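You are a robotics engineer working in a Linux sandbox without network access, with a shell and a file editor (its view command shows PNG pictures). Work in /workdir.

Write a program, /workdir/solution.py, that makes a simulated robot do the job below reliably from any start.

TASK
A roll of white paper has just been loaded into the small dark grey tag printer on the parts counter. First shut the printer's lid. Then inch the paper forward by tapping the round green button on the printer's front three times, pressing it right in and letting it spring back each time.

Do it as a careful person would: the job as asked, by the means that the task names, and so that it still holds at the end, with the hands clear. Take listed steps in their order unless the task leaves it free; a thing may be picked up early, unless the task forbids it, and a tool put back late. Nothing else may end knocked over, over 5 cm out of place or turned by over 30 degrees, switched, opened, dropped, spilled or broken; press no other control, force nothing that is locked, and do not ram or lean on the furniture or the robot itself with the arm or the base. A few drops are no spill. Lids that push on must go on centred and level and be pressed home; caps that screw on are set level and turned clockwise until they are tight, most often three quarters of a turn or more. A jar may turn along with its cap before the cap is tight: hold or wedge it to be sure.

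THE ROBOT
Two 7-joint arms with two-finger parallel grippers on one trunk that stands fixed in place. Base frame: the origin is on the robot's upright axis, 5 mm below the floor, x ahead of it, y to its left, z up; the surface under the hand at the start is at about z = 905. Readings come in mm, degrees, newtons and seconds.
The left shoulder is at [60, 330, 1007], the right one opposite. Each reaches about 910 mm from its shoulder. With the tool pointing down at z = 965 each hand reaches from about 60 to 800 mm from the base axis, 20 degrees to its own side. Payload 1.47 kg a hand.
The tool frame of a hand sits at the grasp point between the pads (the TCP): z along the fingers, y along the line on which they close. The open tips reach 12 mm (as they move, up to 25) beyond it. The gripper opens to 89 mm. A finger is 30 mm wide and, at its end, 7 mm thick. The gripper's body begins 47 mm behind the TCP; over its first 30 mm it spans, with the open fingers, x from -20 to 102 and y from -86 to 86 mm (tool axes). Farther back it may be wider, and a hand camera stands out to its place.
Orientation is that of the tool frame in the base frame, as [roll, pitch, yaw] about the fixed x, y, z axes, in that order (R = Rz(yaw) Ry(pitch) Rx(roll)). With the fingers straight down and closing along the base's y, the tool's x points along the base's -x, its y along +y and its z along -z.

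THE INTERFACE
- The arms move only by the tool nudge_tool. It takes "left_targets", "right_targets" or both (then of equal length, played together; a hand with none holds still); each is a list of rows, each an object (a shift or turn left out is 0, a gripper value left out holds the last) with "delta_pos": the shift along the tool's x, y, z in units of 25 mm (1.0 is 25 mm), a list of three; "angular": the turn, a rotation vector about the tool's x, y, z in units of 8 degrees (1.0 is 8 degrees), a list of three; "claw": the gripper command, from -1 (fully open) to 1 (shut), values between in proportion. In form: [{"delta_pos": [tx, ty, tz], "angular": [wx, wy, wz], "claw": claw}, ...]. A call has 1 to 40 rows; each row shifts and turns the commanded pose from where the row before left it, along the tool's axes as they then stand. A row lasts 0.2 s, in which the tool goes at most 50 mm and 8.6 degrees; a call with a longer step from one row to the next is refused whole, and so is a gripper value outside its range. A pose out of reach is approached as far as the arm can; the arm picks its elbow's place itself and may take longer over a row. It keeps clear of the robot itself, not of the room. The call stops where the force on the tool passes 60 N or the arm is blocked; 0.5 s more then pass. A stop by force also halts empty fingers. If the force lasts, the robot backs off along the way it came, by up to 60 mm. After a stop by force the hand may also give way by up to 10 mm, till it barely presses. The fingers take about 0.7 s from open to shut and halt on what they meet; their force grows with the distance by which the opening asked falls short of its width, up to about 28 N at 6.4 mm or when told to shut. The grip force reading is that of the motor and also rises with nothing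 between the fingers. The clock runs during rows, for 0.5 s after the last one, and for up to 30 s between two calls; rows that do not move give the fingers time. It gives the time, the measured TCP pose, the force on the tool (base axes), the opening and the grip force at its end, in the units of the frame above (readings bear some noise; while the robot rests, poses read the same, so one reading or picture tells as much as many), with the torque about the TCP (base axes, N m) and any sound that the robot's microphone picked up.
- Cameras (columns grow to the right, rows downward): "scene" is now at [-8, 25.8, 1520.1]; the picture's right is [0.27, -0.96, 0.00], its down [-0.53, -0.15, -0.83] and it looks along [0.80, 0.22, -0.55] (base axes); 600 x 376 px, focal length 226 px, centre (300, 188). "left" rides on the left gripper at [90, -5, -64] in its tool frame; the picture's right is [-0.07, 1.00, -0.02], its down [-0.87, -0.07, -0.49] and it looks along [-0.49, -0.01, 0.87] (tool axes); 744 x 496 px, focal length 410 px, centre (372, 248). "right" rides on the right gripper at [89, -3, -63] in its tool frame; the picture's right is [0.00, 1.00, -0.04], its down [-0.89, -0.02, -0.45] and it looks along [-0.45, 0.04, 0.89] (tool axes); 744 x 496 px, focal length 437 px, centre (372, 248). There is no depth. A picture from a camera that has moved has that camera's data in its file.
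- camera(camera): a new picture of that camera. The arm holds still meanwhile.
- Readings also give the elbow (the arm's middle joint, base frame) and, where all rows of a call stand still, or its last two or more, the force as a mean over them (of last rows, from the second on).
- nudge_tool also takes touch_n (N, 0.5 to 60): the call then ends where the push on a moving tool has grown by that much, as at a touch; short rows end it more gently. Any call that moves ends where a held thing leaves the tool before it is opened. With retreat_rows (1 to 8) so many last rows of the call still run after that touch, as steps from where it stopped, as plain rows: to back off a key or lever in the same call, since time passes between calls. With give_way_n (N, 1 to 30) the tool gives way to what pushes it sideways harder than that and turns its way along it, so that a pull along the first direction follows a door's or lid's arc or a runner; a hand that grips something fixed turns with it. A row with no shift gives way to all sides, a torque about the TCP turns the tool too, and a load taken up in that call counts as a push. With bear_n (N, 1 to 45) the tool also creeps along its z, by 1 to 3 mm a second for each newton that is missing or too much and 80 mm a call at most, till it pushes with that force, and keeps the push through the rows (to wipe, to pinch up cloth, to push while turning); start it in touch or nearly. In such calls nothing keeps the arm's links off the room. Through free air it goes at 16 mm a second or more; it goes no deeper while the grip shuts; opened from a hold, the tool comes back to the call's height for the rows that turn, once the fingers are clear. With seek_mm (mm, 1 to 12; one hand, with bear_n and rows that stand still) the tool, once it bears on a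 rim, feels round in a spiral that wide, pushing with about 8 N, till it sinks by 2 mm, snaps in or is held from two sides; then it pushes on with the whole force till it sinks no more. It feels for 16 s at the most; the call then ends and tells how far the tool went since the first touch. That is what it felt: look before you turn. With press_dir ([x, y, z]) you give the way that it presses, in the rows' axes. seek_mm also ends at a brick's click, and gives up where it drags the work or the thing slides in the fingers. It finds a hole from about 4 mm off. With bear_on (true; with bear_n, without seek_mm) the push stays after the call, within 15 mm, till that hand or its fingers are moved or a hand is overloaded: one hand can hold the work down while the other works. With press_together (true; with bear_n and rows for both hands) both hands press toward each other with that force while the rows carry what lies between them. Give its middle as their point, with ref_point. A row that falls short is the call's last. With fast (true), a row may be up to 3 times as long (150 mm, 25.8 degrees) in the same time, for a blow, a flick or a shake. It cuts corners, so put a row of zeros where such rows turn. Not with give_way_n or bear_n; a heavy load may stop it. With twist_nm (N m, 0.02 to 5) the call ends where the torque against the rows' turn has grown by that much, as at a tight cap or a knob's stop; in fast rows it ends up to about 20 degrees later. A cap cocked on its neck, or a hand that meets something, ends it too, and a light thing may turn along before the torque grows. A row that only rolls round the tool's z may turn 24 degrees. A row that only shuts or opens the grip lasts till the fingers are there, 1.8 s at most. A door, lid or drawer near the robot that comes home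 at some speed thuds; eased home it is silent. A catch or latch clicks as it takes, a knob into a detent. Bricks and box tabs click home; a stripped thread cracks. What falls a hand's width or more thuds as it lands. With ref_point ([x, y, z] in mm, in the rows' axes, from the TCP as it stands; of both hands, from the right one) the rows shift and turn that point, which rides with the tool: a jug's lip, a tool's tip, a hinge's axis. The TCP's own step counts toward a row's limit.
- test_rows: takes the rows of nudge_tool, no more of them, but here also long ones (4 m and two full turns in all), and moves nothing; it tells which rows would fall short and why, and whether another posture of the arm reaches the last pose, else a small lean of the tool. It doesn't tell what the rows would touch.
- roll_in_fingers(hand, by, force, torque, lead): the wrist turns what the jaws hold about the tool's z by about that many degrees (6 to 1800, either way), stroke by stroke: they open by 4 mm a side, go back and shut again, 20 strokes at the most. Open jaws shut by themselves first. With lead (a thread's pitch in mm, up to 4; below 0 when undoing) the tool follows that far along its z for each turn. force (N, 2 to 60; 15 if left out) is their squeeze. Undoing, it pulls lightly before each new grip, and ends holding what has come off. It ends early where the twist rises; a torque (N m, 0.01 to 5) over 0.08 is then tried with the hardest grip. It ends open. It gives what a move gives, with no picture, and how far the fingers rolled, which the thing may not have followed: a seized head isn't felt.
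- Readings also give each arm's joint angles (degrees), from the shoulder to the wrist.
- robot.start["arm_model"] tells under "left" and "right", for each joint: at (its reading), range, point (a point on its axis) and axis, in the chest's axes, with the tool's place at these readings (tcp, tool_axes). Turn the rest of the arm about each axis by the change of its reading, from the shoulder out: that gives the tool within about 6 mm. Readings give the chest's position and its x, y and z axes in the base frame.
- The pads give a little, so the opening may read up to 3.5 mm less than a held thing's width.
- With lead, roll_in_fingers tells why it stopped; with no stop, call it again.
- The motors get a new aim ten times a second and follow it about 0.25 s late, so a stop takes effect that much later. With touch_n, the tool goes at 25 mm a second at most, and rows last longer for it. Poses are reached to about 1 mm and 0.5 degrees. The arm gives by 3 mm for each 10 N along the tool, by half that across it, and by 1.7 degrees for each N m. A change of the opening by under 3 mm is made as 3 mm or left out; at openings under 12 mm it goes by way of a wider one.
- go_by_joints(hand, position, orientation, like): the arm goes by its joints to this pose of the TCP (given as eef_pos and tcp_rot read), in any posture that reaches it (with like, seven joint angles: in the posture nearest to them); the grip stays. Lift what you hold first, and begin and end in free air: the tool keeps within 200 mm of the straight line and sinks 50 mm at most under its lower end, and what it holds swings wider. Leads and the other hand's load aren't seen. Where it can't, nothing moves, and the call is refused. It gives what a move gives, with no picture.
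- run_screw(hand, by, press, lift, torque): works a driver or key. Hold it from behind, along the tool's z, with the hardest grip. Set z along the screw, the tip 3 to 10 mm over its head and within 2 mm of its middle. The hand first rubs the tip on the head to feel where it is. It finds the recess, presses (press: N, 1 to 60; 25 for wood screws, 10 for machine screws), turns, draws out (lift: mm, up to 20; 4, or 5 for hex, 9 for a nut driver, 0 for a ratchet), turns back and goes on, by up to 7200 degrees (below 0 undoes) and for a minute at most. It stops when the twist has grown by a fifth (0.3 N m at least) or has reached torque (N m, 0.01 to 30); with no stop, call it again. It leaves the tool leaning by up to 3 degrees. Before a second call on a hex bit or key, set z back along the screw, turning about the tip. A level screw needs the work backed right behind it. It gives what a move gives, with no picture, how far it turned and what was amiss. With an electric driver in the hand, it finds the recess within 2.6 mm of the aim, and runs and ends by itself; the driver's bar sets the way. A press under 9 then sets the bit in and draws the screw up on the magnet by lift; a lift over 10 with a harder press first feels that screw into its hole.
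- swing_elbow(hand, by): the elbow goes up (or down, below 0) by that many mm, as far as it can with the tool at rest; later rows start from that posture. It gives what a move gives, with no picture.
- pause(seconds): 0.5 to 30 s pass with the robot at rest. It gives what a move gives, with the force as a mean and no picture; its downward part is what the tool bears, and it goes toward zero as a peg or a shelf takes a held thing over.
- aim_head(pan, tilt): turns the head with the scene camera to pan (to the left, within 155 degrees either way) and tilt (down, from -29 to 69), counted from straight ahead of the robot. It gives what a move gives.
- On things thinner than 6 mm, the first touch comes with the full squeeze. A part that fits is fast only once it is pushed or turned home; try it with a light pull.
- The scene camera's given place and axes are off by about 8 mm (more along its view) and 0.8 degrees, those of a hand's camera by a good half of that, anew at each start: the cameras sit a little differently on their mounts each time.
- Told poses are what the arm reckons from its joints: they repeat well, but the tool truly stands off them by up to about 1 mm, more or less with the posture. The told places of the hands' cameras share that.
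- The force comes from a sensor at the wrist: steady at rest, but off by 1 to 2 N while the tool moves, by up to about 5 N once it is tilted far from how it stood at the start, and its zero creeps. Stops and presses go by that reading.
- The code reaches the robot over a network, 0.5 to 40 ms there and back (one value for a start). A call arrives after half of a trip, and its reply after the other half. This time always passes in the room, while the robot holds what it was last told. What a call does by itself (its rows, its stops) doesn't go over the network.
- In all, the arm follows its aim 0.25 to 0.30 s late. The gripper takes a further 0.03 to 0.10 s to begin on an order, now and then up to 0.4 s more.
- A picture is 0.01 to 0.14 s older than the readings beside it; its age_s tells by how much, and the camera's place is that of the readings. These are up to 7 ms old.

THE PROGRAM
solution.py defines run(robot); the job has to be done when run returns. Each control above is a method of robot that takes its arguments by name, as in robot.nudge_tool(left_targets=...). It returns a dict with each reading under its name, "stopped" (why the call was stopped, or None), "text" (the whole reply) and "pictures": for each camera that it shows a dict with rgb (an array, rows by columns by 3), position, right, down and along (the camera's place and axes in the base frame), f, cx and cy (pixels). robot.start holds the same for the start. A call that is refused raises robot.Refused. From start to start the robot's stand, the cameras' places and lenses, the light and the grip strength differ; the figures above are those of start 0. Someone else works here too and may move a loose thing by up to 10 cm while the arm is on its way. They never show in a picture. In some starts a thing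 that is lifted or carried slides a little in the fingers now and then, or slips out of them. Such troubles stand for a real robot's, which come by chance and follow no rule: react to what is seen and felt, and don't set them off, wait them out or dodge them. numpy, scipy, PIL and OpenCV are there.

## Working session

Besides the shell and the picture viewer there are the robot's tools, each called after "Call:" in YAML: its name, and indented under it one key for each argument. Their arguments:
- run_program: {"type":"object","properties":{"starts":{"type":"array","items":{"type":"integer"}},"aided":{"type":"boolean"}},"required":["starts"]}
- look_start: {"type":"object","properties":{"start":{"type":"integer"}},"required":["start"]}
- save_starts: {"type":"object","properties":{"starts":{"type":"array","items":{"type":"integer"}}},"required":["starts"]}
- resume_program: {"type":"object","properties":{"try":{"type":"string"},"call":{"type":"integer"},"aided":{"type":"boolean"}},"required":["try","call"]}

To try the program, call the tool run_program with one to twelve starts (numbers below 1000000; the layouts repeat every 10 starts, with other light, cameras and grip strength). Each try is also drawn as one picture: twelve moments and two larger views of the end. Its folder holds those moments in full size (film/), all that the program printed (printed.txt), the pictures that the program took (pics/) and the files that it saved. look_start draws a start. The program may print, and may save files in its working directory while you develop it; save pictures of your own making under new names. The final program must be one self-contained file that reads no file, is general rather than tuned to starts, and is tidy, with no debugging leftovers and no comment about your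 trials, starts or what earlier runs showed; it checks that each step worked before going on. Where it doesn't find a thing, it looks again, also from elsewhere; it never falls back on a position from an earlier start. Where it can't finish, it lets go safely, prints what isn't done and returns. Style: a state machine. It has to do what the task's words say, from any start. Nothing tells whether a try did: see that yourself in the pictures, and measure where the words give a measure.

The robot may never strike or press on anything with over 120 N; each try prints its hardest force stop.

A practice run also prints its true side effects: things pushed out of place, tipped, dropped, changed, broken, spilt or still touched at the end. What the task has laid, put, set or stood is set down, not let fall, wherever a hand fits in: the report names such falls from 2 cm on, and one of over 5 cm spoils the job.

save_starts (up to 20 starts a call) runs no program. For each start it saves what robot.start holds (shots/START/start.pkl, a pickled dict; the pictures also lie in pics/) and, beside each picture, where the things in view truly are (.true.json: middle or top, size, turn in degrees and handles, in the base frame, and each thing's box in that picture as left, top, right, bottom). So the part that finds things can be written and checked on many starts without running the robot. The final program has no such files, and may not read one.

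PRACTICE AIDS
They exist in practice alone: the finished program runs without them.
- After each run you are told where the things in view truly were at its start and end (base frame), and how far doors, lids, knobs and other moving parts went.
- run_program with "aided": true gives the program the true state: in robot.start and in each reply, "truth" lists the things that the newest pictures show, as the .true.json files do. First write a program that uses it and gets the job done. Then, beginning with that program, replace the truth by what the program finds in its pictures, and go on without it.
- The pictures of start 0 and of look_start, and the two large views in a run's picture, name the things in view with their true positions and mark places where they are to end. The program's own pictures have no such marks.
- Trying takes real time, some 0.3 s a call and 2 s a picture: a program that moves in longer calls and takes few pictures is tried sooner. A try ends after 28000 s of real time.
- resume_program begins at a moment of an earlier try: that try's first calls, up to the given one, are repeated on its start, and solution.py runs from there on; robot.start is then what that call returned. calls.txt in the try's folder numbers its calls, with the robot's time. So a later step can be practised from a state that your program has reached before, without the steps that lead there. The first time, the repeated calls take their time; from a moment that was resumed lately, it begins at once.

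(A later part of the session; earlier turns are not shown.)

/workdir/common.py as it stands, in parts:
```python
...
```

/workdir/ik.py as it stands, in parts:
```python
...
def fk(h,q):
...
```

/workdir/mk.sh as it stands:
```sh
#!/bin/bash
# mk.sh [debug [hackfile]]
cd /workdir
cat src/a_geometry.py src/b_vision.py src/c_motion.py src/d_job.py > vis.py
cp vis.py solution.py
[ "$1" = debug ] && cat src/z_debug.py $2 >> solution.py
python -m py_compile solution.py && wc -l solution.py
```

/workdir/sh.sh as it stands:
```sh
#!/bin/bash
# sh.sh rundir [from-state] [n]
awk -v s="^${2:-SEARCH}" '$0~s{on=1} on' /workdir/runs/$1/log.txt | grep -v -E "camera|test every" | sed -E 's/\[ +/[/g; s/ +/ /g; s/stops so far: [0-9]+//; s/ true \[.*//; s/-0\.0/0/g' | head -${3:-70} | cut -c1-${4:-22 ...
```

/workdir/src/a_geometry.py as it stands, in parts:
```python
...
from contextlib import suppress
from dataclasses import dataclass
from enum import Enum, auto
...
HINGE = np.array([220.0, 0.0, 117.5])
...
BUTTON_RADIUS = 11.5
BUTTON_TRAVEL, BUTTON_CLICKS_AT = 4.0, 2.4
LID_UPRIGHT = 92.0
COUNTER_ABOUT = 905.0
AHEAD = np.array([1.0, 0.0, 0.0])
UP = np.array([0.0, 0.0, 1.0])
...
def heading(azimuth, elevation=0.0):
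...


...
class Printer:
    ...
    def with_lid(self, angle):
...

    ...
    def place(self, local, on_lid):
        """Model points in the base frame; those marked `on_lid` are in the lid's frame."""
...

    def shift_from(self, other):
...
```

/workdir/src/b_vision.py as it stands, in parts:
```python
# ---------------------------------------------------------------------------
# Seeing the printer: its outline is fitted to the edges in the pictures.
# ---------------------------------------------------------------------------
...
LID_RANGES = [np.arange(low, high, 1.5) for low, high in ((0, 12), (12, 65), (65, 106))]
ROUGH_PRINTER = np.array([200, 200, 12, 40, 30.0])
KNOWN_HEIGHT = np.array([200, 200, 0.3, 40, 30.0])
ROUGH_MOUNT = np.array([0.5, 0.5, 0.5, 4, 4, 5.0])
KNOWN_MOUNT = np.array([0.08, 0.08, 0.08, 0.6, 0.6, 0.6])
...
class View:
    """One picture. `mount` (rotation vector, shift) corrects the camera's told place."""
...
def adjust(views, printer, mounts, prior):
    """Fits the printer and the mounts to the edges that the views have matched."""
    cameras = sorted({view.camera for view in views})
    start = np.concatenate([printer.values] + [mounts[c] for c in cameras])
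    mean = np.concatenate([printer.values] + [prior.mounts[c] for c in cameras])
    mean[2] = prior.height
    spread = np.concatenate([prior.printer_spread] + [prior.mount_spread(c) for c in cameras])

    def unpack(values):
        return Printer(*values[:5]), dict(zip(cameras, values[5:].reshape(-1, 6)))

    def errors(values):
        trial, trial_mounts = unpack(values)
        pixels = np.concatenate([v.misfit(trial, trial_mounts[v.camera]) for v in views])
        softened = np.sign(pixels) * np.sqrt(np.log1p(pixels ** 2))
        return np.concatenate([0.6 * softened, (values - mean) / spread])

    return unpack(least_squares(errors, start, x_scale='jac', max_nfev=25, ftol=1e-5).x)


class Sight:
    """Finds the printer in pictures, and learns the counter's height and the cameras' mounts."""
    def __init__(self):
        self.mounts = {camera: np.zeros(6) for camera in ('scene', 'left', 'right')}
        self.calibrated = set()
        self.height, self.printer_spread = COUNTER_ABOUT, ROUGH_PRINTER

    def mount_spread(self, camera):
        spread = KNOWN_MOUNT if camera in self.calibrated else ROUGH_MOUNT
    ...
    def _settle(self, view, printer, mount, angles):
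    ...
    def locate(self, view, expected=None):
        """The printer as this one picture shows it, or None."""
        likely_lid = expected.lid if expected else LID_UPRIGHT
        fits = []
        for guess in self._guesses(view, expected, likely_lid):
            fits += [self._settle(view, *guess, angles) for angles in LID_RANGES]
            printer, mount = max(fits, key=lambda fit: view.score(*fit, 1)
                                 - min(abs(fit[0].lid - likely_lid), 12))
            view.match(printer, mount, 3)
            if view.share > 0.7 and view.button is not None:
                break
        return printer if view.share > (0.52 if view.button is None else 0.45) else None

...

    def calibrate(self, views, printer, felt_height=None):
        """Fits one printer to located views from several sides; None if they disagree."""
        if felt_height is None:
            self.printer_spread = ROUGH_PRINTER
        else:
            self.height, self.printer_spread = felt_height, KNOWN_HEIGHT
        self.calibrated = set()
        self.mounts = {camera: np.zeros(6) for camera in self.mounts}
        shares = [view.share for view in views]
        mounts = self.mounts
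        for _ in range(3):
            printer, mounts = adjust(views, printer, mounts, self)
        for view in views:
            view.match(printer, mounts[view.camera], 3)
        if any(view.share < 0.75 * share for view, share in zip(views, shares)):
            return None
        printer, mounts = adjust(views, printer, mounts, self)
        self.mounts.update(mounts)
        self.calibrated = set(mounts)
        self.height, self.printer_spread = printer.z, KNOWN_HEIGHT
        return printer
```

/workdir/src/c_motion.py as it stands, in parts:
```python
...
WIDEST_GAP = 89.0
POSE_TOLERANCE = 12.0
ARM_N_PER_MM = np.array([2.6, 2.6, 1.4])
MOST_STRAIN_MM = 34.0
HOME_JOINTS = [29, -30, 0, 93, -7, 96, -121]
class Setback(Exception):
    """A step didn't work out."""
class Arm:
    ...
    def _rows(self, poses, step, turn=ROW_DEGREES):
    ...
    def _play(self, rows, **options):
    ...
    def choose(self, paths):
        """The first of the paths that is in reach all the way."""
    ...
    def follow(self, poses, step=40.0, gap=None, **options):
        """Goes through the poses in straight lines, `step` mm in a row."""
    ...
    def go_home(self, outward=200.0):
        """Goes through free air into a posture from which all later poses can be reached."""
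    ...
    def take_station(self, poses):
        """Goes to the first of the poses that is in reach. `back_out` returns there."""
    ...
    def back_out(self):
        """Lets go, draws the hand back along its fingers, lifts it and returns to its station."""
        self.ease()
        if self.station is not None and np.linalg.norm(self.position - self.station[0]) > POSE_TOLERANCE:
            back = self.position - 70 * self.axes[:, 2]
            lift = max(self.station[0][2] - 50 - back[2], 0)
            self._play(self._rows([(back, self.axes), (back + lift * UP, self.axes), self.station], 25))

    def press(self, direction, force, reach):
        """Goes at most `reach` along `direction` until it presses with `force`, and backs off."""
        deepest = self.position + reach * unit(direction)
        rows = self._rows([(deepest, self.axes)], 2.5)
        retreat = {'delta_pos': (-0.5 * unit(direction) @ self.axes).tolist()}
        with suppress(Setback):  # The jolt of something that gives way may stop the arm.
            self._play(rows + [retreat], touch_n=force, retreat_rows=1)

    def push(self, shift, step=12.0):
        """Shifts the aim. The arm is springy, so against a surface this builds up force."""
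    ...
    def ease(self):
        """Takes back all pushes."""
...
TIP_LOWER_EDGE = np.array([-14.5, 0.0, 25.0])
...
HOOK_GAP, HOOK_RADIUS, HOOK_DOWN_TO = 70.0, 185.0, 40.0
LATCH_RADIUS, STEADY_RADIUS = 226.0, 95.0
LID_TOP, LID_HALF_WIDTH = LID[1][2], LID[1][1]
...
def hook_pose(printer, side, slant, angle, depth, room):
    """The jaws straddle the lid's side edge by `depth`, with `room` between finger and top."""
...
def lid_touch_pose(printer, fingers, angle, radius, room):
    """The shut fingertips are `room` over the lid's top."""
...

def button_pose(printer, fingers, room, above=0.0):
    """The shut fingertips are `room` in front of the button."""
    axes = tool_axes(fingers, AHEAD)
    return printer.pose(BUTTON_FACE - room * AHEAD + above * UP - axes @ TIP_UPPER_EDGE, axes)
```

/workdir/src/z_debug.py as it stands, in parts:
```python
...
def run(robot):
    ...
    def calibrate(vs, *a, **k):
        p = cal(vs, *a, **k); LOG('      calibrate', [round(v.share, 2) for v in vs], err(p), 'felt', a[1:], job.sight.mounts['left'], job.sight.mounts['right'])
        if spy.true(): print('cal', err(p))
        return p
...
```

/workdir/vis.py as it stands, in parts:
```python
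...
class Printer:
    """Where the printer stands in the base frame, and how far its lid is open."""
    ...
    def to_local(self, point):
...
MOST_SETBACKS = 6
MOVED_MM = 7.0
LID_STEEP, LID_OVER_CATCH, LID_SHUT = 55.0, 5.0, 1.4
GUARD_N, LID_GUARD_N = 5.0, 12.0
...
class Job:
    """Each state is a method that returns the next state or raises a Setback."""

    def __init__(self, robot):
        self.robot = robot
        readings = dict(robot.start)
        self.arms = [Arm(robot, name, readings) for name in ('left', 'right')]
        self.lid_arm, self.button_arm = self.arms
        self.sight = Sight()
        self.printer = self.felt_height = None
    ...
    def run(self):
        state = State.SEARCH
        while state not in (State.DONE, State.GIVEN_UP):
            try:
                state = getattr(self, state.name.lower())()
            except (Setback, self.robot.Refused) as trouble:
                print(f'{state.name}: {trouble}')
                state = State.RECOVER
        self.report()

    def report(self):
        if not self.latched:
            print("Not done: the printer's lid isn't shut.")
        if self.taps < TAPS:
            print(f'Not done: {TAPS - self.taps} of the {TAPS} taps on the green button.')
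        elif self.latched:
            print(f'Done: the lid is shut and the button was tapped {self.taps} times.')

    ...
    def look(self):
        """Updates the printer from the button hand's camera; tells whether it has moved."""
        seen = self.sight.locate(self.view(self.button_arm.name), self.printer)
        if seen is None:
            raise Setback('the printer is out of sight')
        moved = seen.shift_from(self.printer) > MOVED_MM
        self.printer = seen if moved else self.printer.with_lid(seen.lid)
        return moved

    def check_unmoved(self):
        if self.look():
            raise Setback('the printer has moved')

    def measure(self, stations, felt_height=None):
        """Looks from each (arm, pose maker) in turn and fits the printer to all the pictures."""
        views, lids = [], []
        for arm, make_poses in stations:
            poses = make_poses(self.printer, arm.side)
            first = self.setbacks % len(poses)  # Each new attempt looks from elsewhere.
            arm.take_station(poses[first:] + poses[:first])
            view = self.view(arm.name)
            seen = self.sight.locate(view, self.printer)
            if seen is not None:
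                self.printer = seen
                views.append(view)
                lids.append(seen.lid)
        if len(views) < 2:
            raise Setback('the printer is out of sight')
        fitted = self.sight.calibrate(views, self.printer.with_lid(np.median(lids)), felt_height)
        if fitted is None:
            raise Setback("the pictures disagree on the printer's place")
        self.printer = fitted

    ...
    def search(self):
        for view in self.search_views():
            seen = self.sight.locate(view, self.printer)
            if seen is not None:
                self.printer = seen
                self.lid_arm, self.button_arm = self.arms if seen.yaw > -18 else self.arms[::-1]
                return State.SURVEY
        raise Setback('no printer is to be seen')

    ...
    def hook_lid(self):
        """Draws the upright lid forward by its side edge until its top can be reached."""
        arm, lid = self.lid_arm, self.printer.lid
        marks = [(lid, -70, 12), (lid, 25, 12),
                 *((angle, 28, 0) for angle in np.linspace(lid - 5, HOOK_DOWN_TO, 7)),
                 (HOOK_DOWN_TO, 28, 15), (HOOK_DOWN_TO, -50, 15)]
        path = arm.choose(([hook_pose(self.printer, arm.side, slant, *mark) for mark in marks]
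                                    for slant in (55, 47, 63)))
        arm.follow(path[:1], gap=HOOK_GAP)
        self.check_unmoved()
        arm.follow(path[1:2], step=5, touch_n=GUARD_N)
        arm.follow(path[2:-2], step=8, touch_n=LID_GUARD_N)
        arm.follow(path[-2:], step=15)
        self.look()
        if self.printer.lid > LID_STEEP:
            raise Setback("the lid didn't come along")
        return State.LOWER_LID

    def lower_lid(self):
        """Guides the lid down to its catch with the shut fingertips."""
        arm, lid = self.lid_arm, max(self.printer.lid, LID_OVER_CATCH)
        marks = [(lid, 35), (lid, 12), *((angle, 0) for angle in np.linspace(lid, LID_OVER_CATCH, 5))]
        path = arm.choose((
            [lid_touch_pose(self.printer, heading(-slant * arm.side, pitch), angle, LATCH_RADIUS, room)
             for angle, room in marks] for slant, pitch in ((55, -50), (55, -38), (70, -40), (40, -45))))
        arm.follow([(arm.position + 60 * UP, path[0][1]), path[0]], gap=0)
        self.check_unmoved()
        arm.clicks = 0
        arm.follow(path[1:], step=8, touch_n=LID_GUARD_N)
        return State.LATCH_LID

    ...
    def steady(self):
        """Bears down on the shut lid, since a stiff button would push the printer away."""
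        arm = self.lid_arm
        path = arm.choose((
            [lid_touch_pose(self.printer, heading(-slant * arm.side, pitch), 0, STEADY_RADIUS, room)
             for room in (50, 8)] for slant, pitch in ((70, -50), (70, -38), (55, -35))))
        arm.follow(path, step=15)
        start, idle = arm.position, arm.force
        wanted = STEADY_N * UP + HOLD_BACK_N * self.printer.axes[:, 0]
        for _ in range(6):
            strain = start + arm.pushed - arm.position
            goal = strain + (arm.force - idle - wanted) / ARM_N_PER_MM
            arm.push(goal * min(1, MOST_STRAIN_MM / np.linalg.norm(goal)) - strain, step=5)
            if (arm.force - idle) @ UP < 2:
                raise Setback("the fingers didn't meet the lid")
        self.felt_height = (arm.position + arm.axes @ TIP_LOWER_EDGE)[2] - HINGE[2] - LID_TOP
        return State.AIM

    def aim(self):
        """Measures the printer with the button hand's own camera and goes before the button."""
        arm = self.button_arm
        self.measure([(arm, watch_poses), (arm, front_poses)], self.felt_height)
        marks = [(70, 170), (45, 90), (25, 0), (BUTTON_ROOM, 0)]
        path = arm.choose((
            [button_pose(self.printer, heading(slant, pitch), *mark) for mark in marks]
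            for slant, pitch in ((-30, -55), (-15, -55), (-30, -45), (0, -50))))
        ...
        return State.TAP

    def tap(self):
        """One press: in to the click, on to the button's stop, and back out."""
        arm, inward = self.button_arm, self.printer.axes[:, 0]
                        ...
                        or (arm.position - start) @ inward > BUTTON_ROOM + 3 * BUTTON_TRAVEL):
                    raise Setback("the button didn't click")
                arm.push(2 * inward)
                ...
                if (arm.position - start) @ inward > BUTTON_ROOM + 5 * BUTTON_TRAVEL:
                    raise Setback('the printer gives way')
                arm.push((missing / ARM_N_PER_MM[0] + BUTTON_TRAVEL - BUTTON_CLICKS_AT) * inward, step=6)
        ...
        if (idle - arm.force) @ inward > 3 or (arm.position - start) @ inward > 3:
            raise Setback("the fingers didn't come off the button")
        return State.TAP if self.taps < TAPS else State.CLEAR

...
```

```bash
cd /workdir && python - <<'EOF'
p='src/b_vision.py'; s=open(p).read()
s=s.replace('''ROUGH_PRINTER = np.array([200, 200, 12, 40, 30.0])
KNOWN_HEIGHT = np.array([200, 200, 0.3, 40, 30.0])
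''','')
s=s.replace("[prior.printer_spread]","[prior.printer_spread()]")
s=s.replace('''        self.height, self.printer_spread = COUNTER_ABOUT, ROUGH_PRINTER

''','''        self.height, self.lid_shut = COUNTER_ABOUT, False

    def learn_by_touch(self, height):
        """The lid has been felt to be shut, on a printer that stands at this height."""
        self.height, self.lid_shut = height, True

    def printer_spread(self):
        height_known = self.lid_shut or self.calibrated
        return np.array([200, 200, 0.3 if height_known else 12, 40, 0.05 if self.lid_shut else 5])

''')
s=s.replace('''            fits += [self._settle(view, *guess, angles) for angles in LID_RANGES]
''','''            for angles in [[0.0]] if self.lid_shut else LID_RANGES:
                fits.append(self._settle(view, *guess, angles))
''')
old=s[s.index("    def calibrate("):s.index("        self.calibrated = set()\n        self.mounts = {camera: np.zeros(6) for camera in self.mounts}")]
s=s.replace(old,'''    def calibrate(self, views, printer):
        """Fits one printer to located views from several sides; None if they disagree."""
''')
s=s.replace('''        self.calibrated = set(mounts)
        self.height, self.printer_spread = printer.z, KNOWN_HEIGHT
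''','''        self.calibrated, self.height = set(mounts), printer.z
''')
open(p,'w').write(s)

p='src/c_motion.py'; s=open(p).read()
s=s.replace("            self._play(self._rows([(back, self.axes), (back + lift * UP, self.axes), self.station], 25))\n",
"            self.follow([(back, self.axes), (back + lift * UP, self.axes), self.station], step=25)\n")
s=s.replace('''    def press(self''','''    def feel(self, direction, reach):
        """Goes at most `reach` along `direction` until the hand touches something lightly."""
        rows = self._rows([(self.position + reach * direction, self.axes)], 2.5)
        with suppress(Setback):
            self._play(rows, touch_n=TOUCH_N)
        if not self.readings['stopped']:
            raise Setback(f'the {self.name} hand met nothing')

    def press(self''')
s=s.replace("POSE_TOLERANCE = 12.0\n","POSE_TOLERANCE = 12.0\nTOUCH_N = 5.0\n")
s=s.replace("LATCH_RADIUS, STEADY_RADIUS = 226.0, 95.0","LATCH_RADIUS, FEEL_RADII, STEADY_RADIUS = 226.0, (200.0, 70.0), 95.0")
s=s.replace('''def button_pose(''','''def lid_top_paths(printer, side, radii, room):
    """Ways over the shut lid that leave the printer's front free for the other hand."""
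    return [[lid_touch_pose(printer, heading(-slant * side, pitch), 0, radius, room) for radius in radii]
            for slant, pitch in ((70, -50), (70, -38), (55, -35))]


def button_pose(''')
open(p,'w').write(s)
EOF
cat > src/d_job.py <<'EOF'


# ---------------------------------------------------------------------------
# The job.
# ---------------------------------------------------------------------------
TAPS = 3
MOST_SETBACKS = 6
MOVED_MM = 7.0
LID_STEEP, LID_OVER_CATCH, LID_LEVEL = 55.0, 5.0, 1.4
LID_GUARD_N = 12.0
LATCH_FORCES_N = (10.0, 25.0, 45.0, 50.0)
STEADY_N, HOLD_BACK_N = 34.0, 10.0
BUTTON_ROOM, BUTTON_STEP = 7.0, 2.0
BUTTON_LIMIT_N, STOP_PER_CLICK_FORCE, FIRM_N = 46.0, 1.45, 3.0


class State(Enum):
    SEARCH = auto()
    SURVEY = auto()
    HOOK_LID = auto()
    LOWER_LID = auto()
    LATCH_LID = auto()
    CHECK_LID = auto()
    STEADY = auto()
    AIM = auto()
    TAP = auto()
    CLEAR = auto()
    RECOVER = auto()
    DONE = auto()
    GIVEN_UP = auto()


class Job:
    """Each state is a method that returns the next state or raises a Setback."""

    def __init__(self, robot):
        self.robot = robot
        readings = dict(robot.start)
        self.arms = [Arm(robot, name, readings) for name in ('left', 'right')]
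        self.lid_arm, self.button_arm = self.arms
        self.sight = Sight()
        self.printer = None
        self.lid_shut = False
        self.taps = self.setbacks = 0
        self.stroke = self.tap_force = None

    def run(self):
        state = State.SEARCH
        while state not in (State.DONE, State.GIVEN_UP):
            try:
                state = getattr(self, state.name.lower())()
            except (Setback, self.robot.Refused) as trouble:
                print(f'{state.name}: {trouble}')
                state = State.RECOVER
        if state is State.DONE:
            print(f'Done: the lid is shut and the button was tapped {self.taps} times.')
        else:
            lid = '' if self.lid_shut else 'shutting the lid, and '
            print(f'Not done: {lid}{TAPS - self.taps} of the {TAPS} taps on the button.')

    def view(self, camera):
        return View(camera, self.robot.camera(camera=camera)['pictures'][camera])

    def look(self):
        """The printer as the button hand's camera sees it; it must still stand in its place."""
        seen = self.sight.locate(self.view(self.button_arm.name), self.printer)
        if seen is None:
            raise Setback('the printer is out of sight')
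        if seen.shift_from(self.printer) > MOVED_MM:
            self.printer = seen
            raise Setback('the printer has moved')
        return seen

    def measure(self, stations):
        """Looks from each (arm, pose maker) in turn and fits the printer to all the pictures."""
        views, lids = [], []
        for arm, make_poses in stations:
            poses = make_poses(self.printer, arm.side)
            first = self.setbacks % len(poses)  # Each new attempt looks from elsewhere.
            arm.take_station(poses[first:] + poses[:first])
            view = self.view(arm.name)
            seen = self.sight.locate(view, self.printer)
            if seen is not None:
                self.printer = seen.with_lid(self.printer.lid)
                views.append(view)
                lids.append(seen.lid)
        if len(views) < 2:
            raise Setback('the printer is out of sight')
        fitted = self.sight.calibrate(views, self.printer.with_lid(np.median(lids)))
        if fitted is None:
            raise Setback("the pictures disagree on the printer's place")
        self.printer = fitted

    def search_views(self):
        for camera in ('scene', 'left', 'right'):
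            yield self.view(camera)
        for arm in self.arms:
            arm.go_home(outward=360)
            yield self.view(arm.name)
        for pan in (0, 40, -40):
            self.robot.aim_head(pan=pan, tilt=35)
            yield self.view('scene')

    def search(self):
        """Finds the printer roughly, and gives the lid to the arm on whose side there is room."""
        for view in self.search_views():
            seen = self.sight.locate(view, self.printer)
            if seen is not None:
                self.printer = seen
                self.lid_arm, self.button_arm = self.arms if seen.yaw > -18 else self.arms[::-1]
                return State.SURVEY
        raise Setback('no printer is to be seen')

    def survey(self):
        """Measures the printer and its lid from three sides."""
        for arm in self.arms:
            arm.go_home()
        self.measure([(self.button_arm, watch_poses), (self.lid_arm, facing_poses),
                      (self.lid_arm, flank_poses)])
        self.look()
        if self.lid_shut:
            return State.STEADY
        return State.HOOK_LID if self.printer.lid > LID_STEEP else State.LOWER_LID

    def hook_lid(self):
        """Draws the upright lid forward by its side edge until its top can be reached."""
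        arm, lid = self.lid_arm, self.printer.lid
        marks = [(lid, -70, 12), (lid, 25, 12),
                 *((angle, 28, 0) for angle in np.linspace(lid - 5, HOOK_DOWN_TO, 7)),
                 (HOOK_DOWN_TO, 28, 15), (HOOK_DOWN_TO, -50, 15)]
        path = arm.choose([hook_pose(self.printer, arm.side, slant, *mark) for mark in marks]
                          for slant in (55, 47, 63))
        arm.follow(path[:1], gap=HOOK_GAP)
        self.look()
        arm.follow(path[1:2], step=5, touch_n=TOUCH_N)
        arm.follow(path[2:-2], step=8, touch_n=LID_GUARD_N)
        arm.follow(path[-2:], step=15)
        self.printer = self.printer.with_lid(HOOK_DOWN_TO)
        if self.look().lid > HOOK_DOWN_TO + 6:
            raise Setback("the lid didn't come along")
        return State.LOWER_LID

    def lower_lid(self):
        """Guides the lid down to its catch with the shut fingertips."""
        arm, lid = self.lid_arm, max(self.printer.lid, HOOK_DOWN_TO)
        marks = [(lid, LATCH_RADIUS, 35), (lid, LATCH_RADIUS, 12),
                 *((angle, LATCH_RADIUS, 0) for angle in np.linspace(lid, LID_OVER_CATCH, 5))]
        path = arm.choose(
            [lid_touch_pose(self.printer, heading(-slant * arm.side, pitch), *mark) for mark in marks]
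            for slant, pitch in ((55, -50), (55, -38), (70, -40), (40, -45)))
        arm.follow([(arm.position + 60 * UP, path[0][1]), path[0]], gap=0)
        self.look()
        arm.clicks = 0
        arm.follow(path[1:], step=8, touch_n=LID_GUARD_N)
        return State.LATCH_LID

    def latch_lid(self):
        """Presses on the lid's free edge, harder and harder, until the catch clicks."""
        arm = self.lid_arm
        start, axes = arm.position, arm.axes
        for force in LATCH_FORCES_N:
            arm.press(-UP - 0.1 * AHEAD, force, reach=25 + 1.25 * force)
            if arm.clicks:
                break
            if (start - arm.position) @ UP > 25:
                raise Setback('the fingers missed the lid')
        arm.follow([(start + 30 * UP, axes)])
        self.printer = self.printer.with_lid(0)
        return State.CHECK_LID

    def check_lid(self):
        """Feels the lid's top near its free edge and near the hinge: a shut lid lies level."""
        arm, heights = self.lid_arm, []
        self.look()
        for pose in arm.choose(lid_top_paths(self.printer, arm.side, [(r, 20) for r in FEEL_RADII])):
            arm.follow([pose], step=20)
            arm.feel(-UP, reach=45)
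            heights.append((arm.position + arm.axes @ TIP_LOWER_EDGE) @ UP)
            arm.follow([pose])
        if np.degrees(np.polyfit(FEEL_RADII, heights, 1)[0]) > LID_LEVEL or abs(heights[1] - heights[0]) > 10:
            raise Setback("the lid doesn't lie level")
        self.lid_shut = True
        self.sight.learn_by_touch(np.mean(heights) - HINGE[2] - LID_TOP)
        self.printer = replace(self.printer, z=self.sight.height)
        return State.STEADY

    def steady(self):
        """Bears down on the shut lid, since a stiff button would push the printer away."""
        arm = self.lid_arm
        marks = [(STEADY_RADIUS, 30), (STEADY_RADIUS, 4)]
        arm.follow(arm.choose(lid_top_paths(self.printer, arm.side, marks)), step=15)
        start, idle = arm.position, arm.force
        wanted = STEADY_N * UP + HOLD_BACK_N * self.printer.axes[:, 0]
        for _ in range(6):
            strain = start + arm.pushed - arm.position
            goal = strain + (arm.force - idle - wanted) / ARM_N_PER_MM
            arm.push(goal * min(1, MOST_STRAIN_MM / np.linalg.norm(goal)) - strain, step=5)
            if (arm.force - idle) @ UP < FIRM_N:
                raise Setback("the fingers didn't meet the lid")
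        return State.AIM

    def aim(self):
        """Measures the printer with the button hand's own camera and goes before the button."""
        arm = self.button_arm
        self.measure([(arm, watch_poses), (arm, front_poses)])
        marks = [(70, 170), (45, 90), (25, 0), (BUTTON_ROOM, 0)]
        path = arm.choose([button_pose(self.printer, heading(slant, pitch), *mark) for mark in marks]
                          for slant, pitch in ((-30, -55), (-15, -55), (-30, -45), (0, -50)))
        arm.follow(path[:1], gap=0)
        arm.follow(path[1:3], step=20)
        arm.follow(path[3:], step=3, touch_n=TOUCH_N)
        self.stroke, self.tap_force = BUTTON_ROOM, None
        return State.TAP

    def tap(self):
        """One press: in to the click, on to the button's stop, and back out."""
        arm, inward = self.button_arm, self.printer.axes[:, 0]
        start, idle = arm.position, arm.force

        def depth():
            return (arm.position - start) @ inward - BUTTON_ROOM

        def force():
            return (idle - arm.force) @ inward

        arm.clicks = 0
        try:
            arm.push(self.stroke * inward, step=6)
            while not arm.clicks:
                if STOP_PER_CLICK_FORCE * force() > BUTTON_LIMIT_N or depth() > 3 * BUTTON_TRAVEL:
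                    raise Setback("the button didn't click")
                arm.push(BUTTON_STEP * inward)
            if self.tap_force is None:
                self.tap_force = min(STOP_PER_CLICK_FORCE * force() + FIRM_N, BUTTON_LIMIT_N)
            while force() < self.tap_force:
                if depth() > 5 * BUTTON_TRAVEL:
                    raise Setback('the printer gives way')
                strain = (self.tap_force - force()) / ARM_N_PER_MM[0]
                arm.push((strain + BUTTON_STEP) * inward, step=6)
        finally:
            self.taps += bool(arm.clicks)
        self.stroke = arm.pushed @ inward
        arm.ease()
        if force() > FIRM_N or depth() > -BUTTON_TRAVEL:
            raise Setback("the fingers didn't come off the button")
        return State.TAP if self.taps < TAPS else State.CLEAR

    def clear(self):
        """Takes both hands away."""
        self.button_arm.back_out()
        self.lid_arm.back_out()
        return State.DONE

    def recover(self):
        """Lets go with both hands, so that the job can go on from a fresh look."""
        self.setbacks += 1
        hands_clear = True
        for arm in (self.button_arm, self.lid_arm):
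            try:
                arm.back_out()
            except (Setback, self.robot.Refused) as trouble:
                print(f'The {arm.name} hand may not be clear: {trouble}')
                hands_clear = False
        may_go_on = self.setbacks <= MOST_SETBACKS
        if may_go_on and not hands_clear:
            return State.RECOVER
        if self.taps == TAPS:
            return State.DONE
        return State.SEARCH if may_go_on else State.GIVEN_UP


def run(robot):
    Job(robot).run()
EOF
python - <<'EOF'
p='/workdir/src/d_job.py'; s=open(p).read()
s=s.replace("if np.degrees(np.polyfit(FEEL_RADII, heights, 1)[0]) > LID_LEVEL or abs(heights[1] - heights[0]) > 10:","if np.ptp(heights) > LEVEL_MM:")
s=s.replace("MOVED_MM = 7.0\nLID_STEEP, LID_OVER_CATCH, LID_LEVEL = 55.0, 5.0, 1.4","MOVED_MM, LEVEL_MM = 7.0, 3.2\nLID_STEEP, LID_OVER_CATCH = 55.0, 5.0")
open(p,'w').write(s)
p='/workdir/src/c_motion.py'; s=open(p).read()
s=s.replace("def lid_top_paths(printer, side, radii, room):","def lid_top_paths(printer, side, marks):").replace("0, radius, room) for radius in radii]","0, *mark) for mark in marks]")
open(p,'w').write(s.rstrip('\n')+'\n')
p='/workdir/src/a_geometry.py'; s=open(p).read()
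s=s.replace("from dataclasses import dataclass","from dataclasses import dataclass, replace").replace("BUTTON_TRAVEL, BUTTON_CLICKS_AT = 4.0, 2.4","BUTTON_TRAVEL = 4.0")
open(p,'w').write(s)
p='/workdir/src/z_debug.py'; s=open(p).read()
s=s.replace("'felt', a[1:], ","")
open(p,'w').write(s)
EOF
cd /workdir; sed -i "s/s\/-0\\\\.0\/0\/g/s\/-0\\\\.0\/0\/g; s\/, the hardest at [0-9]+ N\/\//" sh.sh; ./mk.sh debug; export OMP_NUM_THREADS=1 OPENBLAS_NUM_THREADS=1; python t5.py far '01[6-7]_*' '015_start12'
```

```text
933 solution.py
96 bad 0 none 0 t 0.7056871523854166
```

Call:
run_program:
  starts: [26,27,28,29,20]
  aided: true

```text
start 26: the program ran to its end; ended at 114 s after 65 calls; force stops 0; side effects: none; picture: runs/018_start26/film.png
truly, at the start (base frame, mm): printer lid middle [802.0, 198.0, 1121.0], turned to 95.0 degrees (shut 0.0, open 95.0); print button middle [670.0, -8.0, 969.0], slid to -0.0 (shut 0.0, open 4.0); brake cleaner can cap middle [591.0, -161.0, 1082.0], turned 128.0 degrees; delivered brake pads box middle [442.0, -105.0, 930.0], turned -34.0 degrees; brake cleaner can middle [591.0, -161.0, 990.0], turned 128.0 degrees
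truly, at the end (base frame, mm): printer lid middle [716.0, 110.0, 1010.0], turned to -0.0 degrees (shut 0.0, open 95.0); print button middle [670.0, -8.0, 969.0], slid to -0.0 (shut 0.0, open 4.0); brake cleaner can cap middle [591.0, -161.0, 1082.0], turned 128.0 degrees; brake cleaner can middle [591.0, -161.0, 990.0], turned 128.0 degrees; delivered brake pads box middle [442.0, -105.0, 930.0], turned -34.0 degrees; delivered oil filter middle [683.0, -243.0, 947.0], turned -74.0 degrees; tag printer middle [676.0, 69.0, 947.0], turned -44.0 degrees; roll of tag paper middle [721.0, 115.0, 940.0], turned -44.0 degrees; tag printer's cord middle [844.0, 109.0, 908.0]
truly, parts that move: printer lid turns from 0 (shut) to 95 (open) degrees: 95 at the start, -0 to 95 on the way, -0 at the end; print button slides from 0 (shut) to 4 (open) mm: -0 at the start, -0 to 4 on the way, -0 at the end; scale pan slides from 0 (shut) to 3 (open) mm: -0 at the start, -0 to -0 on the way, -0 at the end
cal [ 0.5 -0.  -2.6 -0.3 -0.5]
cal [ 0.3 -0.1  1.3 -0.  -0. ]
Done: the lid is shut and the button was tapped 3 times.

start 27: the program ran to its end; ended at 104 s after 64 calls; force stops 0; side effects: none; picture: runs/018_start27/film.png
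truly, at the start (base frame, mm): printer lid middle [826.0, 46.0, 1123.0], turned to 95.0 degrees (shut 0.0, open 95.0); print button middle [592.0, -25.0, 971.0], slid to -0.0 (shut 0.0, open 4.0); delivered oil filter middle [374.0, -170.0, 948.0], turned -117.0 degrees; delivered brake pads box middle [370.0, 13.0, 931.0], turned -67.0 degrees
truly, at the end (base frame, mm): printer lid middle [704.0, 35.0, 1011.0], turned to -0.0 degrees (shut 0.0, open 95.0); print button middle [592.0, -25.0, 971.0], slid to -0.0 (shut 0.0, open 4.0); delivered brake pads box middle [370.0, 13.0, 931.0], turned -67.0 degrees; delivered oil filter middle [374.0, -170.0, 948.0], turned -117.0 degrees; tag printer middle [647.0, 30.0, 948.0], turned -85.0 degrees; roll of tag paper middle [711.0, 36.0, 941.0], turned -85.0 degrees; tag printer's cord middle [800.0, -48.0, 910.0]
truly, parts that move: printer lid turns from 0 (shut) to 95 (open) degrees: 95 at the start, -0 to 95 on the way, -0 at the end; print button slides from 0 (shut) to 4 (open) mm: -0 at the start, -0 to 4 on the way, -0 at the end; scale pan slides from 0 (shut) to 3 (open) mm: -0 at the start, -0 to -0 on the way, -0 at the end
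cal [ 1.9 -0.8 -3.1  0.3 -0.9]
cal [ 0.3 -0.8 -0.6  0.4  0. ]
Done: the lid is shut and the button was tapped 3 times.

start 28: the program ran to its end; ended at 115 s after 66 calls; force stops 0; side effects: none; picture: runs/018_start28/film.png
truly, at the start (base frame, mm): printer lid middle [810.0, 50.0, 1137.0], turned to 95.0 degrees (shut 0.0, open 95.0); print button middle [566.0, 29.0, 985.0], slid to -0.0 (shut 0.0, open 4.0); delivered oil filter middle [405.0, -75.0, 962.0], turned -98.0 degrees; scale pan middle [618.0, -310.0, 965.0], slid to -0.0 (shut 0.0, open 3.0); core scale middle [618.0, -310.0, 932.0], turned -102.0 degrees; delivered brake pads box middle [371.0, 161.0, 946.0], turned -106.0 degrees
truly, at the end (base frame, mm): printer lid middle [688.0, 64.0, 1025.0], turned to -0.0 degrees (shut 0.0, open 95.0); print button middle [566.0, 28.0, 985.0], slid to -0.0 (shut 0.0, open 4.0); delivered oil filter middle [405.0, -75.0, 962.0], turned -98.0 degrees; delivered brake pads box middle [371.0, 161.0, 946.0], turned -106.0 degrees; tag printer middle [631.0, 71.0, 962.0], turned -97.0 degrees; roll of tag paper middle [695.0, 63.0, 955.0], turned -97.0 degrees; tag printer's cord middle [765.0, -37.0, 924.0]
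truly, parts that move: printer lid turns from 0 (shut) to 95 (open) degrees: 95 at the start, -0 to 95 on the way, -0 at the end; print button slides from 0 (shut) to 4 (open) mm: -0 at the start, -0 to 4 on the way, -0 at the end; scale pan slides from 0 (shut) to 3 (open) mm: -0 at the start, -0 to -0 on the way, -0 at the end
cal [-1.6  0.7  0.3  0.1 -0.2]
cal [-0.8  0.7  0.1  0.3  0. ]
Done: the lid is shut and the button was tapped 3 times.

start 29: the program ran to its end; ended at 116 s after 68 calls; force stops 0; side effects: none; picture: runs/018_start29/film.png
truly, at the start (base frame, mm): printer lid middle [813.0, 27.0, 1133.0], turned to 92.4 degrees (shut 0.0, open 95.0); print button middle [575.0, -7.0, 980.0], slid to -0.0 (shut 0.0, open 4.0); penetrant can cap middle [547.0, -125.0, 1093.0], turned -133.0 degrees; delivered oil filter middle [376.0, -104.0, 958.0], turned -81.0 degrees; delivered brake pads box middle [344.0, 65.0, 941.0], turned -97.0 degrees; penetrant can middle [547.0, -125.0, 1001.0], turned -133.0 degrees
truly, at the end (base frame, mm): printer lid middle [695.0, 35.0, 1021.0], turned to -0.0 degrees (shut 0.0, open 95.0); print button middle [575.0, -7.0, 980.0], slid to -0.0 (shut 0.0, open 4.0); penetrant can cap middle [547.0, -125.0, 1093.0], turned -133.0 degrees; penetrant can middle [547.0, -125.0, 1001.0], turned -133.0 degrees; delivered oil filter middle [376.0, -104.0, 958.0], turned -81.0 degrees; delivered brake pads box middle [344.0, 65.0, 941.0], turned -97.0 degrees; tag printer middle [638.0, 39.0, 958.0], turned -94.0 degrees; roll of tag paper middle [703.0, 34.0, 951.0], turned -94.0 degrees; tag printer's cord middle [777.0, -62.0, 919.0]
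truly, parts that move: printer lid turns from 0 (shut) to 95 (open) degrees: 92.4 at the start, -0 to 92.4 on the way, -0 at the end; print button slides from 0 (shut) to 4 (open) mm: -0 at the start, -0 to 4 on the way, -0 at the end; scale pan slides from 0 (shut) to 3 (open) mm: -0 at the start, -0 to -0 on the way, -0 at the end
cal [ 3.2 -1.6 -3.1  0.  -0.5]
cal [-2.   0.7  1.6 -0.1  0.1]
Done: the lid is shut and the button was tapped 3 times.

start 20: the program ran to its end; ended at 111 s after 66 calls; force stops 0; side effects: none; picture: runs/018_start20/film.png
truly, at the start (base frame, mm): printer lid middle [771.0, 32.0, 1134.0], turned to 95.0 degrees (shut 0.0, open 95.0); print button middle [530.0, -7.0, 982.0], slid to -0.0 (shut 0.0, open 4.0); delivered oil filter middle [356.0, -141.0, 960.0], turned -90.0 degrees; brake cleaner can cap middle [600.0, -145.0, 1096.0], turned 173.0 degrees; scale pan middle [595.0, -371.0, 962.0], slid to -0.0 (shut 0.0, open 3.0); core scale middle [595.0, -371.0, 930.0], turned -93.0 degrees; brake cleaner can middle [600.0, -145.0, 1003.0], turned 173.0 degrees; delivered brake pads box middle [341.0, 91.0, 945.0], turned -101.0 degrees
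truly, at the end (base frame, mm): printer lid middle [649.0, 38.0, 1023.0], turned to -0.0 degrees (shut 0.0, open 95.0); print button middle [530.0, -7.0, 982.0], slid to -0.0 (shut 0.0, open 4.0); delivered brake pads box middle [341.0, 91.0, 945.0], turned -101.0 degrees; brake cleaner can cap middle [600.0, -145.0, 1096.0], turned 173.0 degrees; delivered oil filter middle [356.0, -141.0, 960.0], turned -90.0 degrees; brake cleaner can middle [600.0, -145.0, 1003.0], turned 173.0 degrees; tag printer middle [591.0, 41.0, 960.0], turned -93.0 degrees; roll of tag paper middle [656.0, 38.0, 953.0], turned -93.0 degrees; tag printer's cord middle [733.0, -58.0, 921.0]
truly, parts that move: printer lid turns from 0 (shut) to 95 (open) degrees: 95 at the start, -0 to 95 on the way, -0 at the end; print button slides from 0 (shut) to 4 (open) mm: -0 at the start, -0 to 4 on the way, -0 at the end; scale pan slides from 0 (shut) to 3 (open) mm: -0 at the start, -0 to -0 on the way, -0 at the end
cal [-1.5  0.   1.1 -0.   0. ]
cal [-2.3 -0.6  1.  -0.1  0.1]
Done: the lid is shut and the button was tapped 3 times.
```

```bash
cd /workdir && cat > summ.py <<'EOF'
"""One line per run from the debug log: felt heights, sounds, hold force, tap depths."""
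import sys,re,glob,numpy as np
def arr(l,k): return np.array(re.search(k+r' \[([^\]]*)\]',l).group(1).replace(',',' ').split(),float)
for g in sys.argv[1:]:
  for d in sorted(glob.glob(f'runs/{g}')):
    st=None;felt=[];snd=[];taps=[];hold=None;rungs=0;odd=[];lids=[]
    for l in open(d+'/log.txt'):
        if l[0]!=' ':
            st=l.split()[0]
            if st=='TAP': taps.append([])
            continue
        if 'fall short' in l: odd.append(st+':short')
        if ' tcp ' not in l: continue
        if 'heard' in l: snd.append(st[:5]+':'+l.split('heard:')[1].split()[0])
        if st=='CHECK_LID' and 'stopped' in l: felt.append(arr(l,'tcp')[2])
        if st=='HOOK_LID': lids=[l.split(' lid ')[1].split()[0]]
        if st=='LATCH_LID': rungs+=1
        if st=='STEADY': hold=arr(l,' F').round()
        if st=='TAP':
            b=l.split(' btn ')[1].split()[0]
            taps[-1].append((arr(l,'tcp'),-arr(l,' F')[0],b))
    tp=[(lambda m:f"{m[2]}@{m[1]:.0f}N>{t[-1][2]}")(max(t,key=lambda x:x[1])) for t in taps if t]
    print(d[5:],'hook',*lids,'rungs',rungs-1,'felt',*felt,'hold',hold,'at',taps and taps[0][0][0][1:],*tp,'|',*snd,*odd)
EOF
python summ.py '018_*'; ./sh.sh 018_start26 LATCH 16 230
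```

```text
018_start20 hook 38.5 rungs 2 felt 153.2 153.3 hold [ 8. -1. 32.] at [-45.6  92.2] 4.0@4N>-0.0 4.0@5N>-0.0 4.0@4N>-0.0 | LATCH:click TAP:click TAP:click TAP:click
018_start26 hook 37.4 rungs 2 felt 153.5 153.6 hold [ 7.  1. 28.] at [-45.3  92.4] 4.0@11N>-0.0 4.0@12N>-0.0 4.0@10N>-0.0 | LATCH:click TAP:click TAP:click TAP:click
018_start27 hook 38.3 rungs 2 felt 151.8 151.7 hold [ 7. -0. 29.] at [-46.4  91.2] 4.0@5N>-0.0 4.0@6N>-0.0 4.0@6N>-0.0 | LATCH:click TAP:click TAP:click TAP:click
018_start28 hook 37.8 rungs 3 felt 152.3 152.4 hold [11. -0. 31.] at [-44.9  91.7] 4.0@6N>-0.0 4.0@6N>-0.0 4.0@7N>-0.0 | LATCH:click TAP:click TAP:click TAP:click
018_start29 hook 37.9 rungs 3 felt 153.9 153.9 hold [10. -2. 30.] at [-44.1  92.2] 4.0@12N>-0.0 4.0@12N>-0.0 4.0@11N>-0.0 | LATCH:click TAP:click TAP:click TAP:click
LATCH_LID
 nu l 56.2 tcp [-7.7 3.3 172.7] F [-0.1 -0.1 -0.5] Fo [0 0 0] J [34, 9, -4, 106, -25, 30, 38] lid 2.6 btn 0 a touch in row 9; it went on from row 17
 nu l 61.7 tcp [-7.6 3.1 164.3] F [-0.4 -0.2 -0.3] Fo [0 0 0] J [34, 8, -5, 109, -28, 25, 42] lid 0 btn 0 a touch in row 21; it went on from row 24 heard: click
 nu l 62.4 tcp [-8. 2.9 197.6] F [0.1 -0.4 -0.1] Fo [0 0 1] J [34, 8, -4, 104, -24, 33, 36] lid 0 btn 0
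CHECK_LID
 locate 0.67 btn True [1.3 0.6 -2.6 -0.2 0.2] 1.3s
 nu l 65.5 tcp [17.8 4.1 171.2] F [-0.1 -0.1 -0.3] Fo [0 0 0] J [25, 9, 1, 108, -2, 23, 2] lid 0 btn 0
 nu l 68.2 tcp [18.1 4.1 153.5] F [-0.1 0.1 0.6] Fo [0 0 1] J [25, 10, 1, 110, -2, 19, 2] lid 0 btn 0 stopped in row 11 (left hand): the force on the tool changed by as much as was asked; the commanded pose now lies on the row's l
 nu l 69.7 tcp [18.8 3.8 169.8] F [-0.3 0. 0.2] Fo [0 0 1] J [24, 9, 1, 108, -1, 24, 2] lid 0 btn 0
 nu l 71.8 tcp [149.7 3.9 170.2] F [-0. -0.1 -0.4] Fo [0 0 0] J [12, 20, 3, 93, 12, 28, -19] lid 0 btn 0
 nu l 74.5 tcp [149.2 3.9 153.6] F [0.2 0.1 0.7] Fo [0 0 0] J [12, 20, 3, 95, 12, 26, -20] lid 0 btn 0 stopped in row 10 (left hand): the force on the tool changed by as much as was asked; the commanded pose now lies on the row's 
 nu l 75.2 tcp [148.9 4.3 168.9] F [-0.1 -0.1 -0.5] Fo [0 0 0] J [12, 20, 3, 93, 12, 28, -19] lid 0 btn 0
STEADY
 nu l 76.6 tcp [123.6 2.7 158.3] F [-0.3 0.1 -0.1] Fo [0 0 1] J [14, 18, 3, 98, 11, 25, -16] lid 0 btn 0
 nu l 78.2 tcp [122.5 4.3 153.3] F [0.9 4.4 17.1] Fo [0 0 1] J [14, 17, 4, 100, 11, 22, -17] lid 0 btn 0
 nu l 79.3 tcp [122. 4.7 153.1] F [3.1 2.5 26.7] Fo [0 0 1] J [14, 17, 4, 102, 12, 19, -17] lid 0 btn 0
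```

View /workdir/runs/018_start26/film.png

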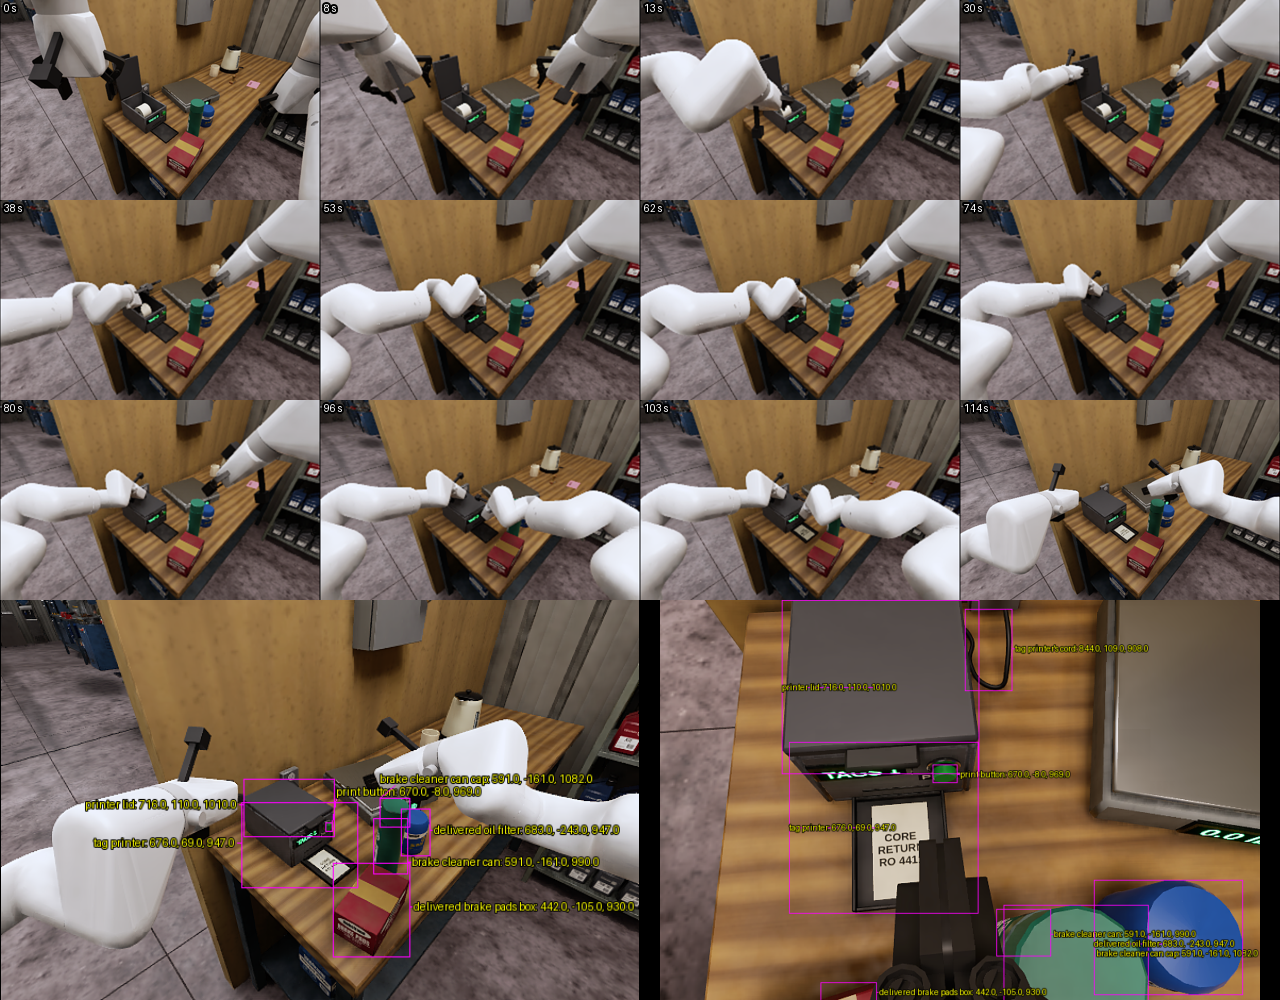

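```bash
cd /workdir && cat > clr.py <<'EOF'
import sys,re,glob
from ik import *
def arr(l,k): return np.array(re.search(k+r' \[([^\]]*)\]',l).group(1).replace(',',' ').split(),float)
for g in sys.argv[1:]:
  for d in sorted(glob.glob(f'runs/{g}')):
    best={}
    for l in open(d+'/log.txt'):
        if l[0]!=' ':
            st=l.split()[0]
            if '[' in l: P=Printer(*arr(l,'true'))
            continue
        if ' tcp ' not in l: continue
        h='left' if l.split()[1]=='l' else 'right'
        t,A,pts=fk(h,arr(l,' J'));L=P.to_local(pts)
        seg=np.vstack([np.linspace(L[i],L[j],12) for i,j in ((1,3),(3,4),(4,5),(5,6))])
        near=seg[np.linalg.norm(seg[:,:2]-[20,0],axis=1)<320]
        if len(near):
            m=near[np.argmin(near[:,2])]
            if h not in best or m[2]<best[h][0][2]: best[h]=(m,st,L[3])
    print(d[5:],*[f'{h[0]} lowest {b[0]} {b[1]} elbow {b[2]} |' for h,b in sorted(best.items())])
EOF
python clr.py '01[678]_*'
```

```text
016_start20 l lowest [ 82.  92. 256.] STEADY elbow [-355.  211.  360.] | r lowest [-122.   -5.  210.] AIM elbow [-492. -242.  356.] |
016_start21 l lowest [ 86. 104. 261.] STEADY elbow [-349.  234.  371.] | r lowest [-108.   -4.  209.] TAP elbow [-393. -313.  382.] |
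016_start22 l lowest [ 84. 101. 258.] STEADY elbow [-15. 561. 304.] | r lowest [-102.    3.  209.] TAP elbow [-472.  279.  312.] |
016_start23 l lowest [ 76.  94. 255.] STEADY elbow [-359.  239.  335.] | r lowest [-114.    1.  209.] TAP elbow [-461. -263.  355.] |
016_start24 l lowest [ 81. 102. 260.] STEADY elbow [-362.  208.  328.] | r lowest [-114.    1.  208.] TAP elbow [-452. -273.  350.] |
017_start25 l lowest [ 84.  97. 266.] STEADY elbow [-359.  203.  329.] | r lowest [-115.   -9.  209.] TAP elbow [-423. -306.  370.] |
018_start20 l lowest [ 79.  90. 257.] STEADY elbow [-356.  222.  362.] | r lowest [-104.   -6.  210.] TAP elbow [-356. -340.  374.] |
018_start26 l lowest [ 81.  97. 260.] STEADY elbow [-129.  504.  380.] | r lowest [-121.   -1.  210.] TAP elbow [-537.  146.  384.] |
018_start27 l lowest [-15.  90. 258.] CHECK_LID elbow [-418.  292.  391.] | r lowest [-109.   -7.  212.] TAP elbow [-451. -265.  385.] |
018_start28 l lowest [ 79. 103. 261.] STEADY elbow [-370.  164.  337.] | r lowest [-112.   -0.  209.] TAP elbow [-357. -345.  347.] |
018_start29 l lowest [ 87. 102. 255.] STEADY elbow [-356.  206.  329.] | r lowest [-118.    3.  209.] TAP elbow [-382. -327.  365.] |
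```

```bash
cd /workdir && ./mk.sh && cp solution.py good_v1.py
```

```text
872 solution.py
```

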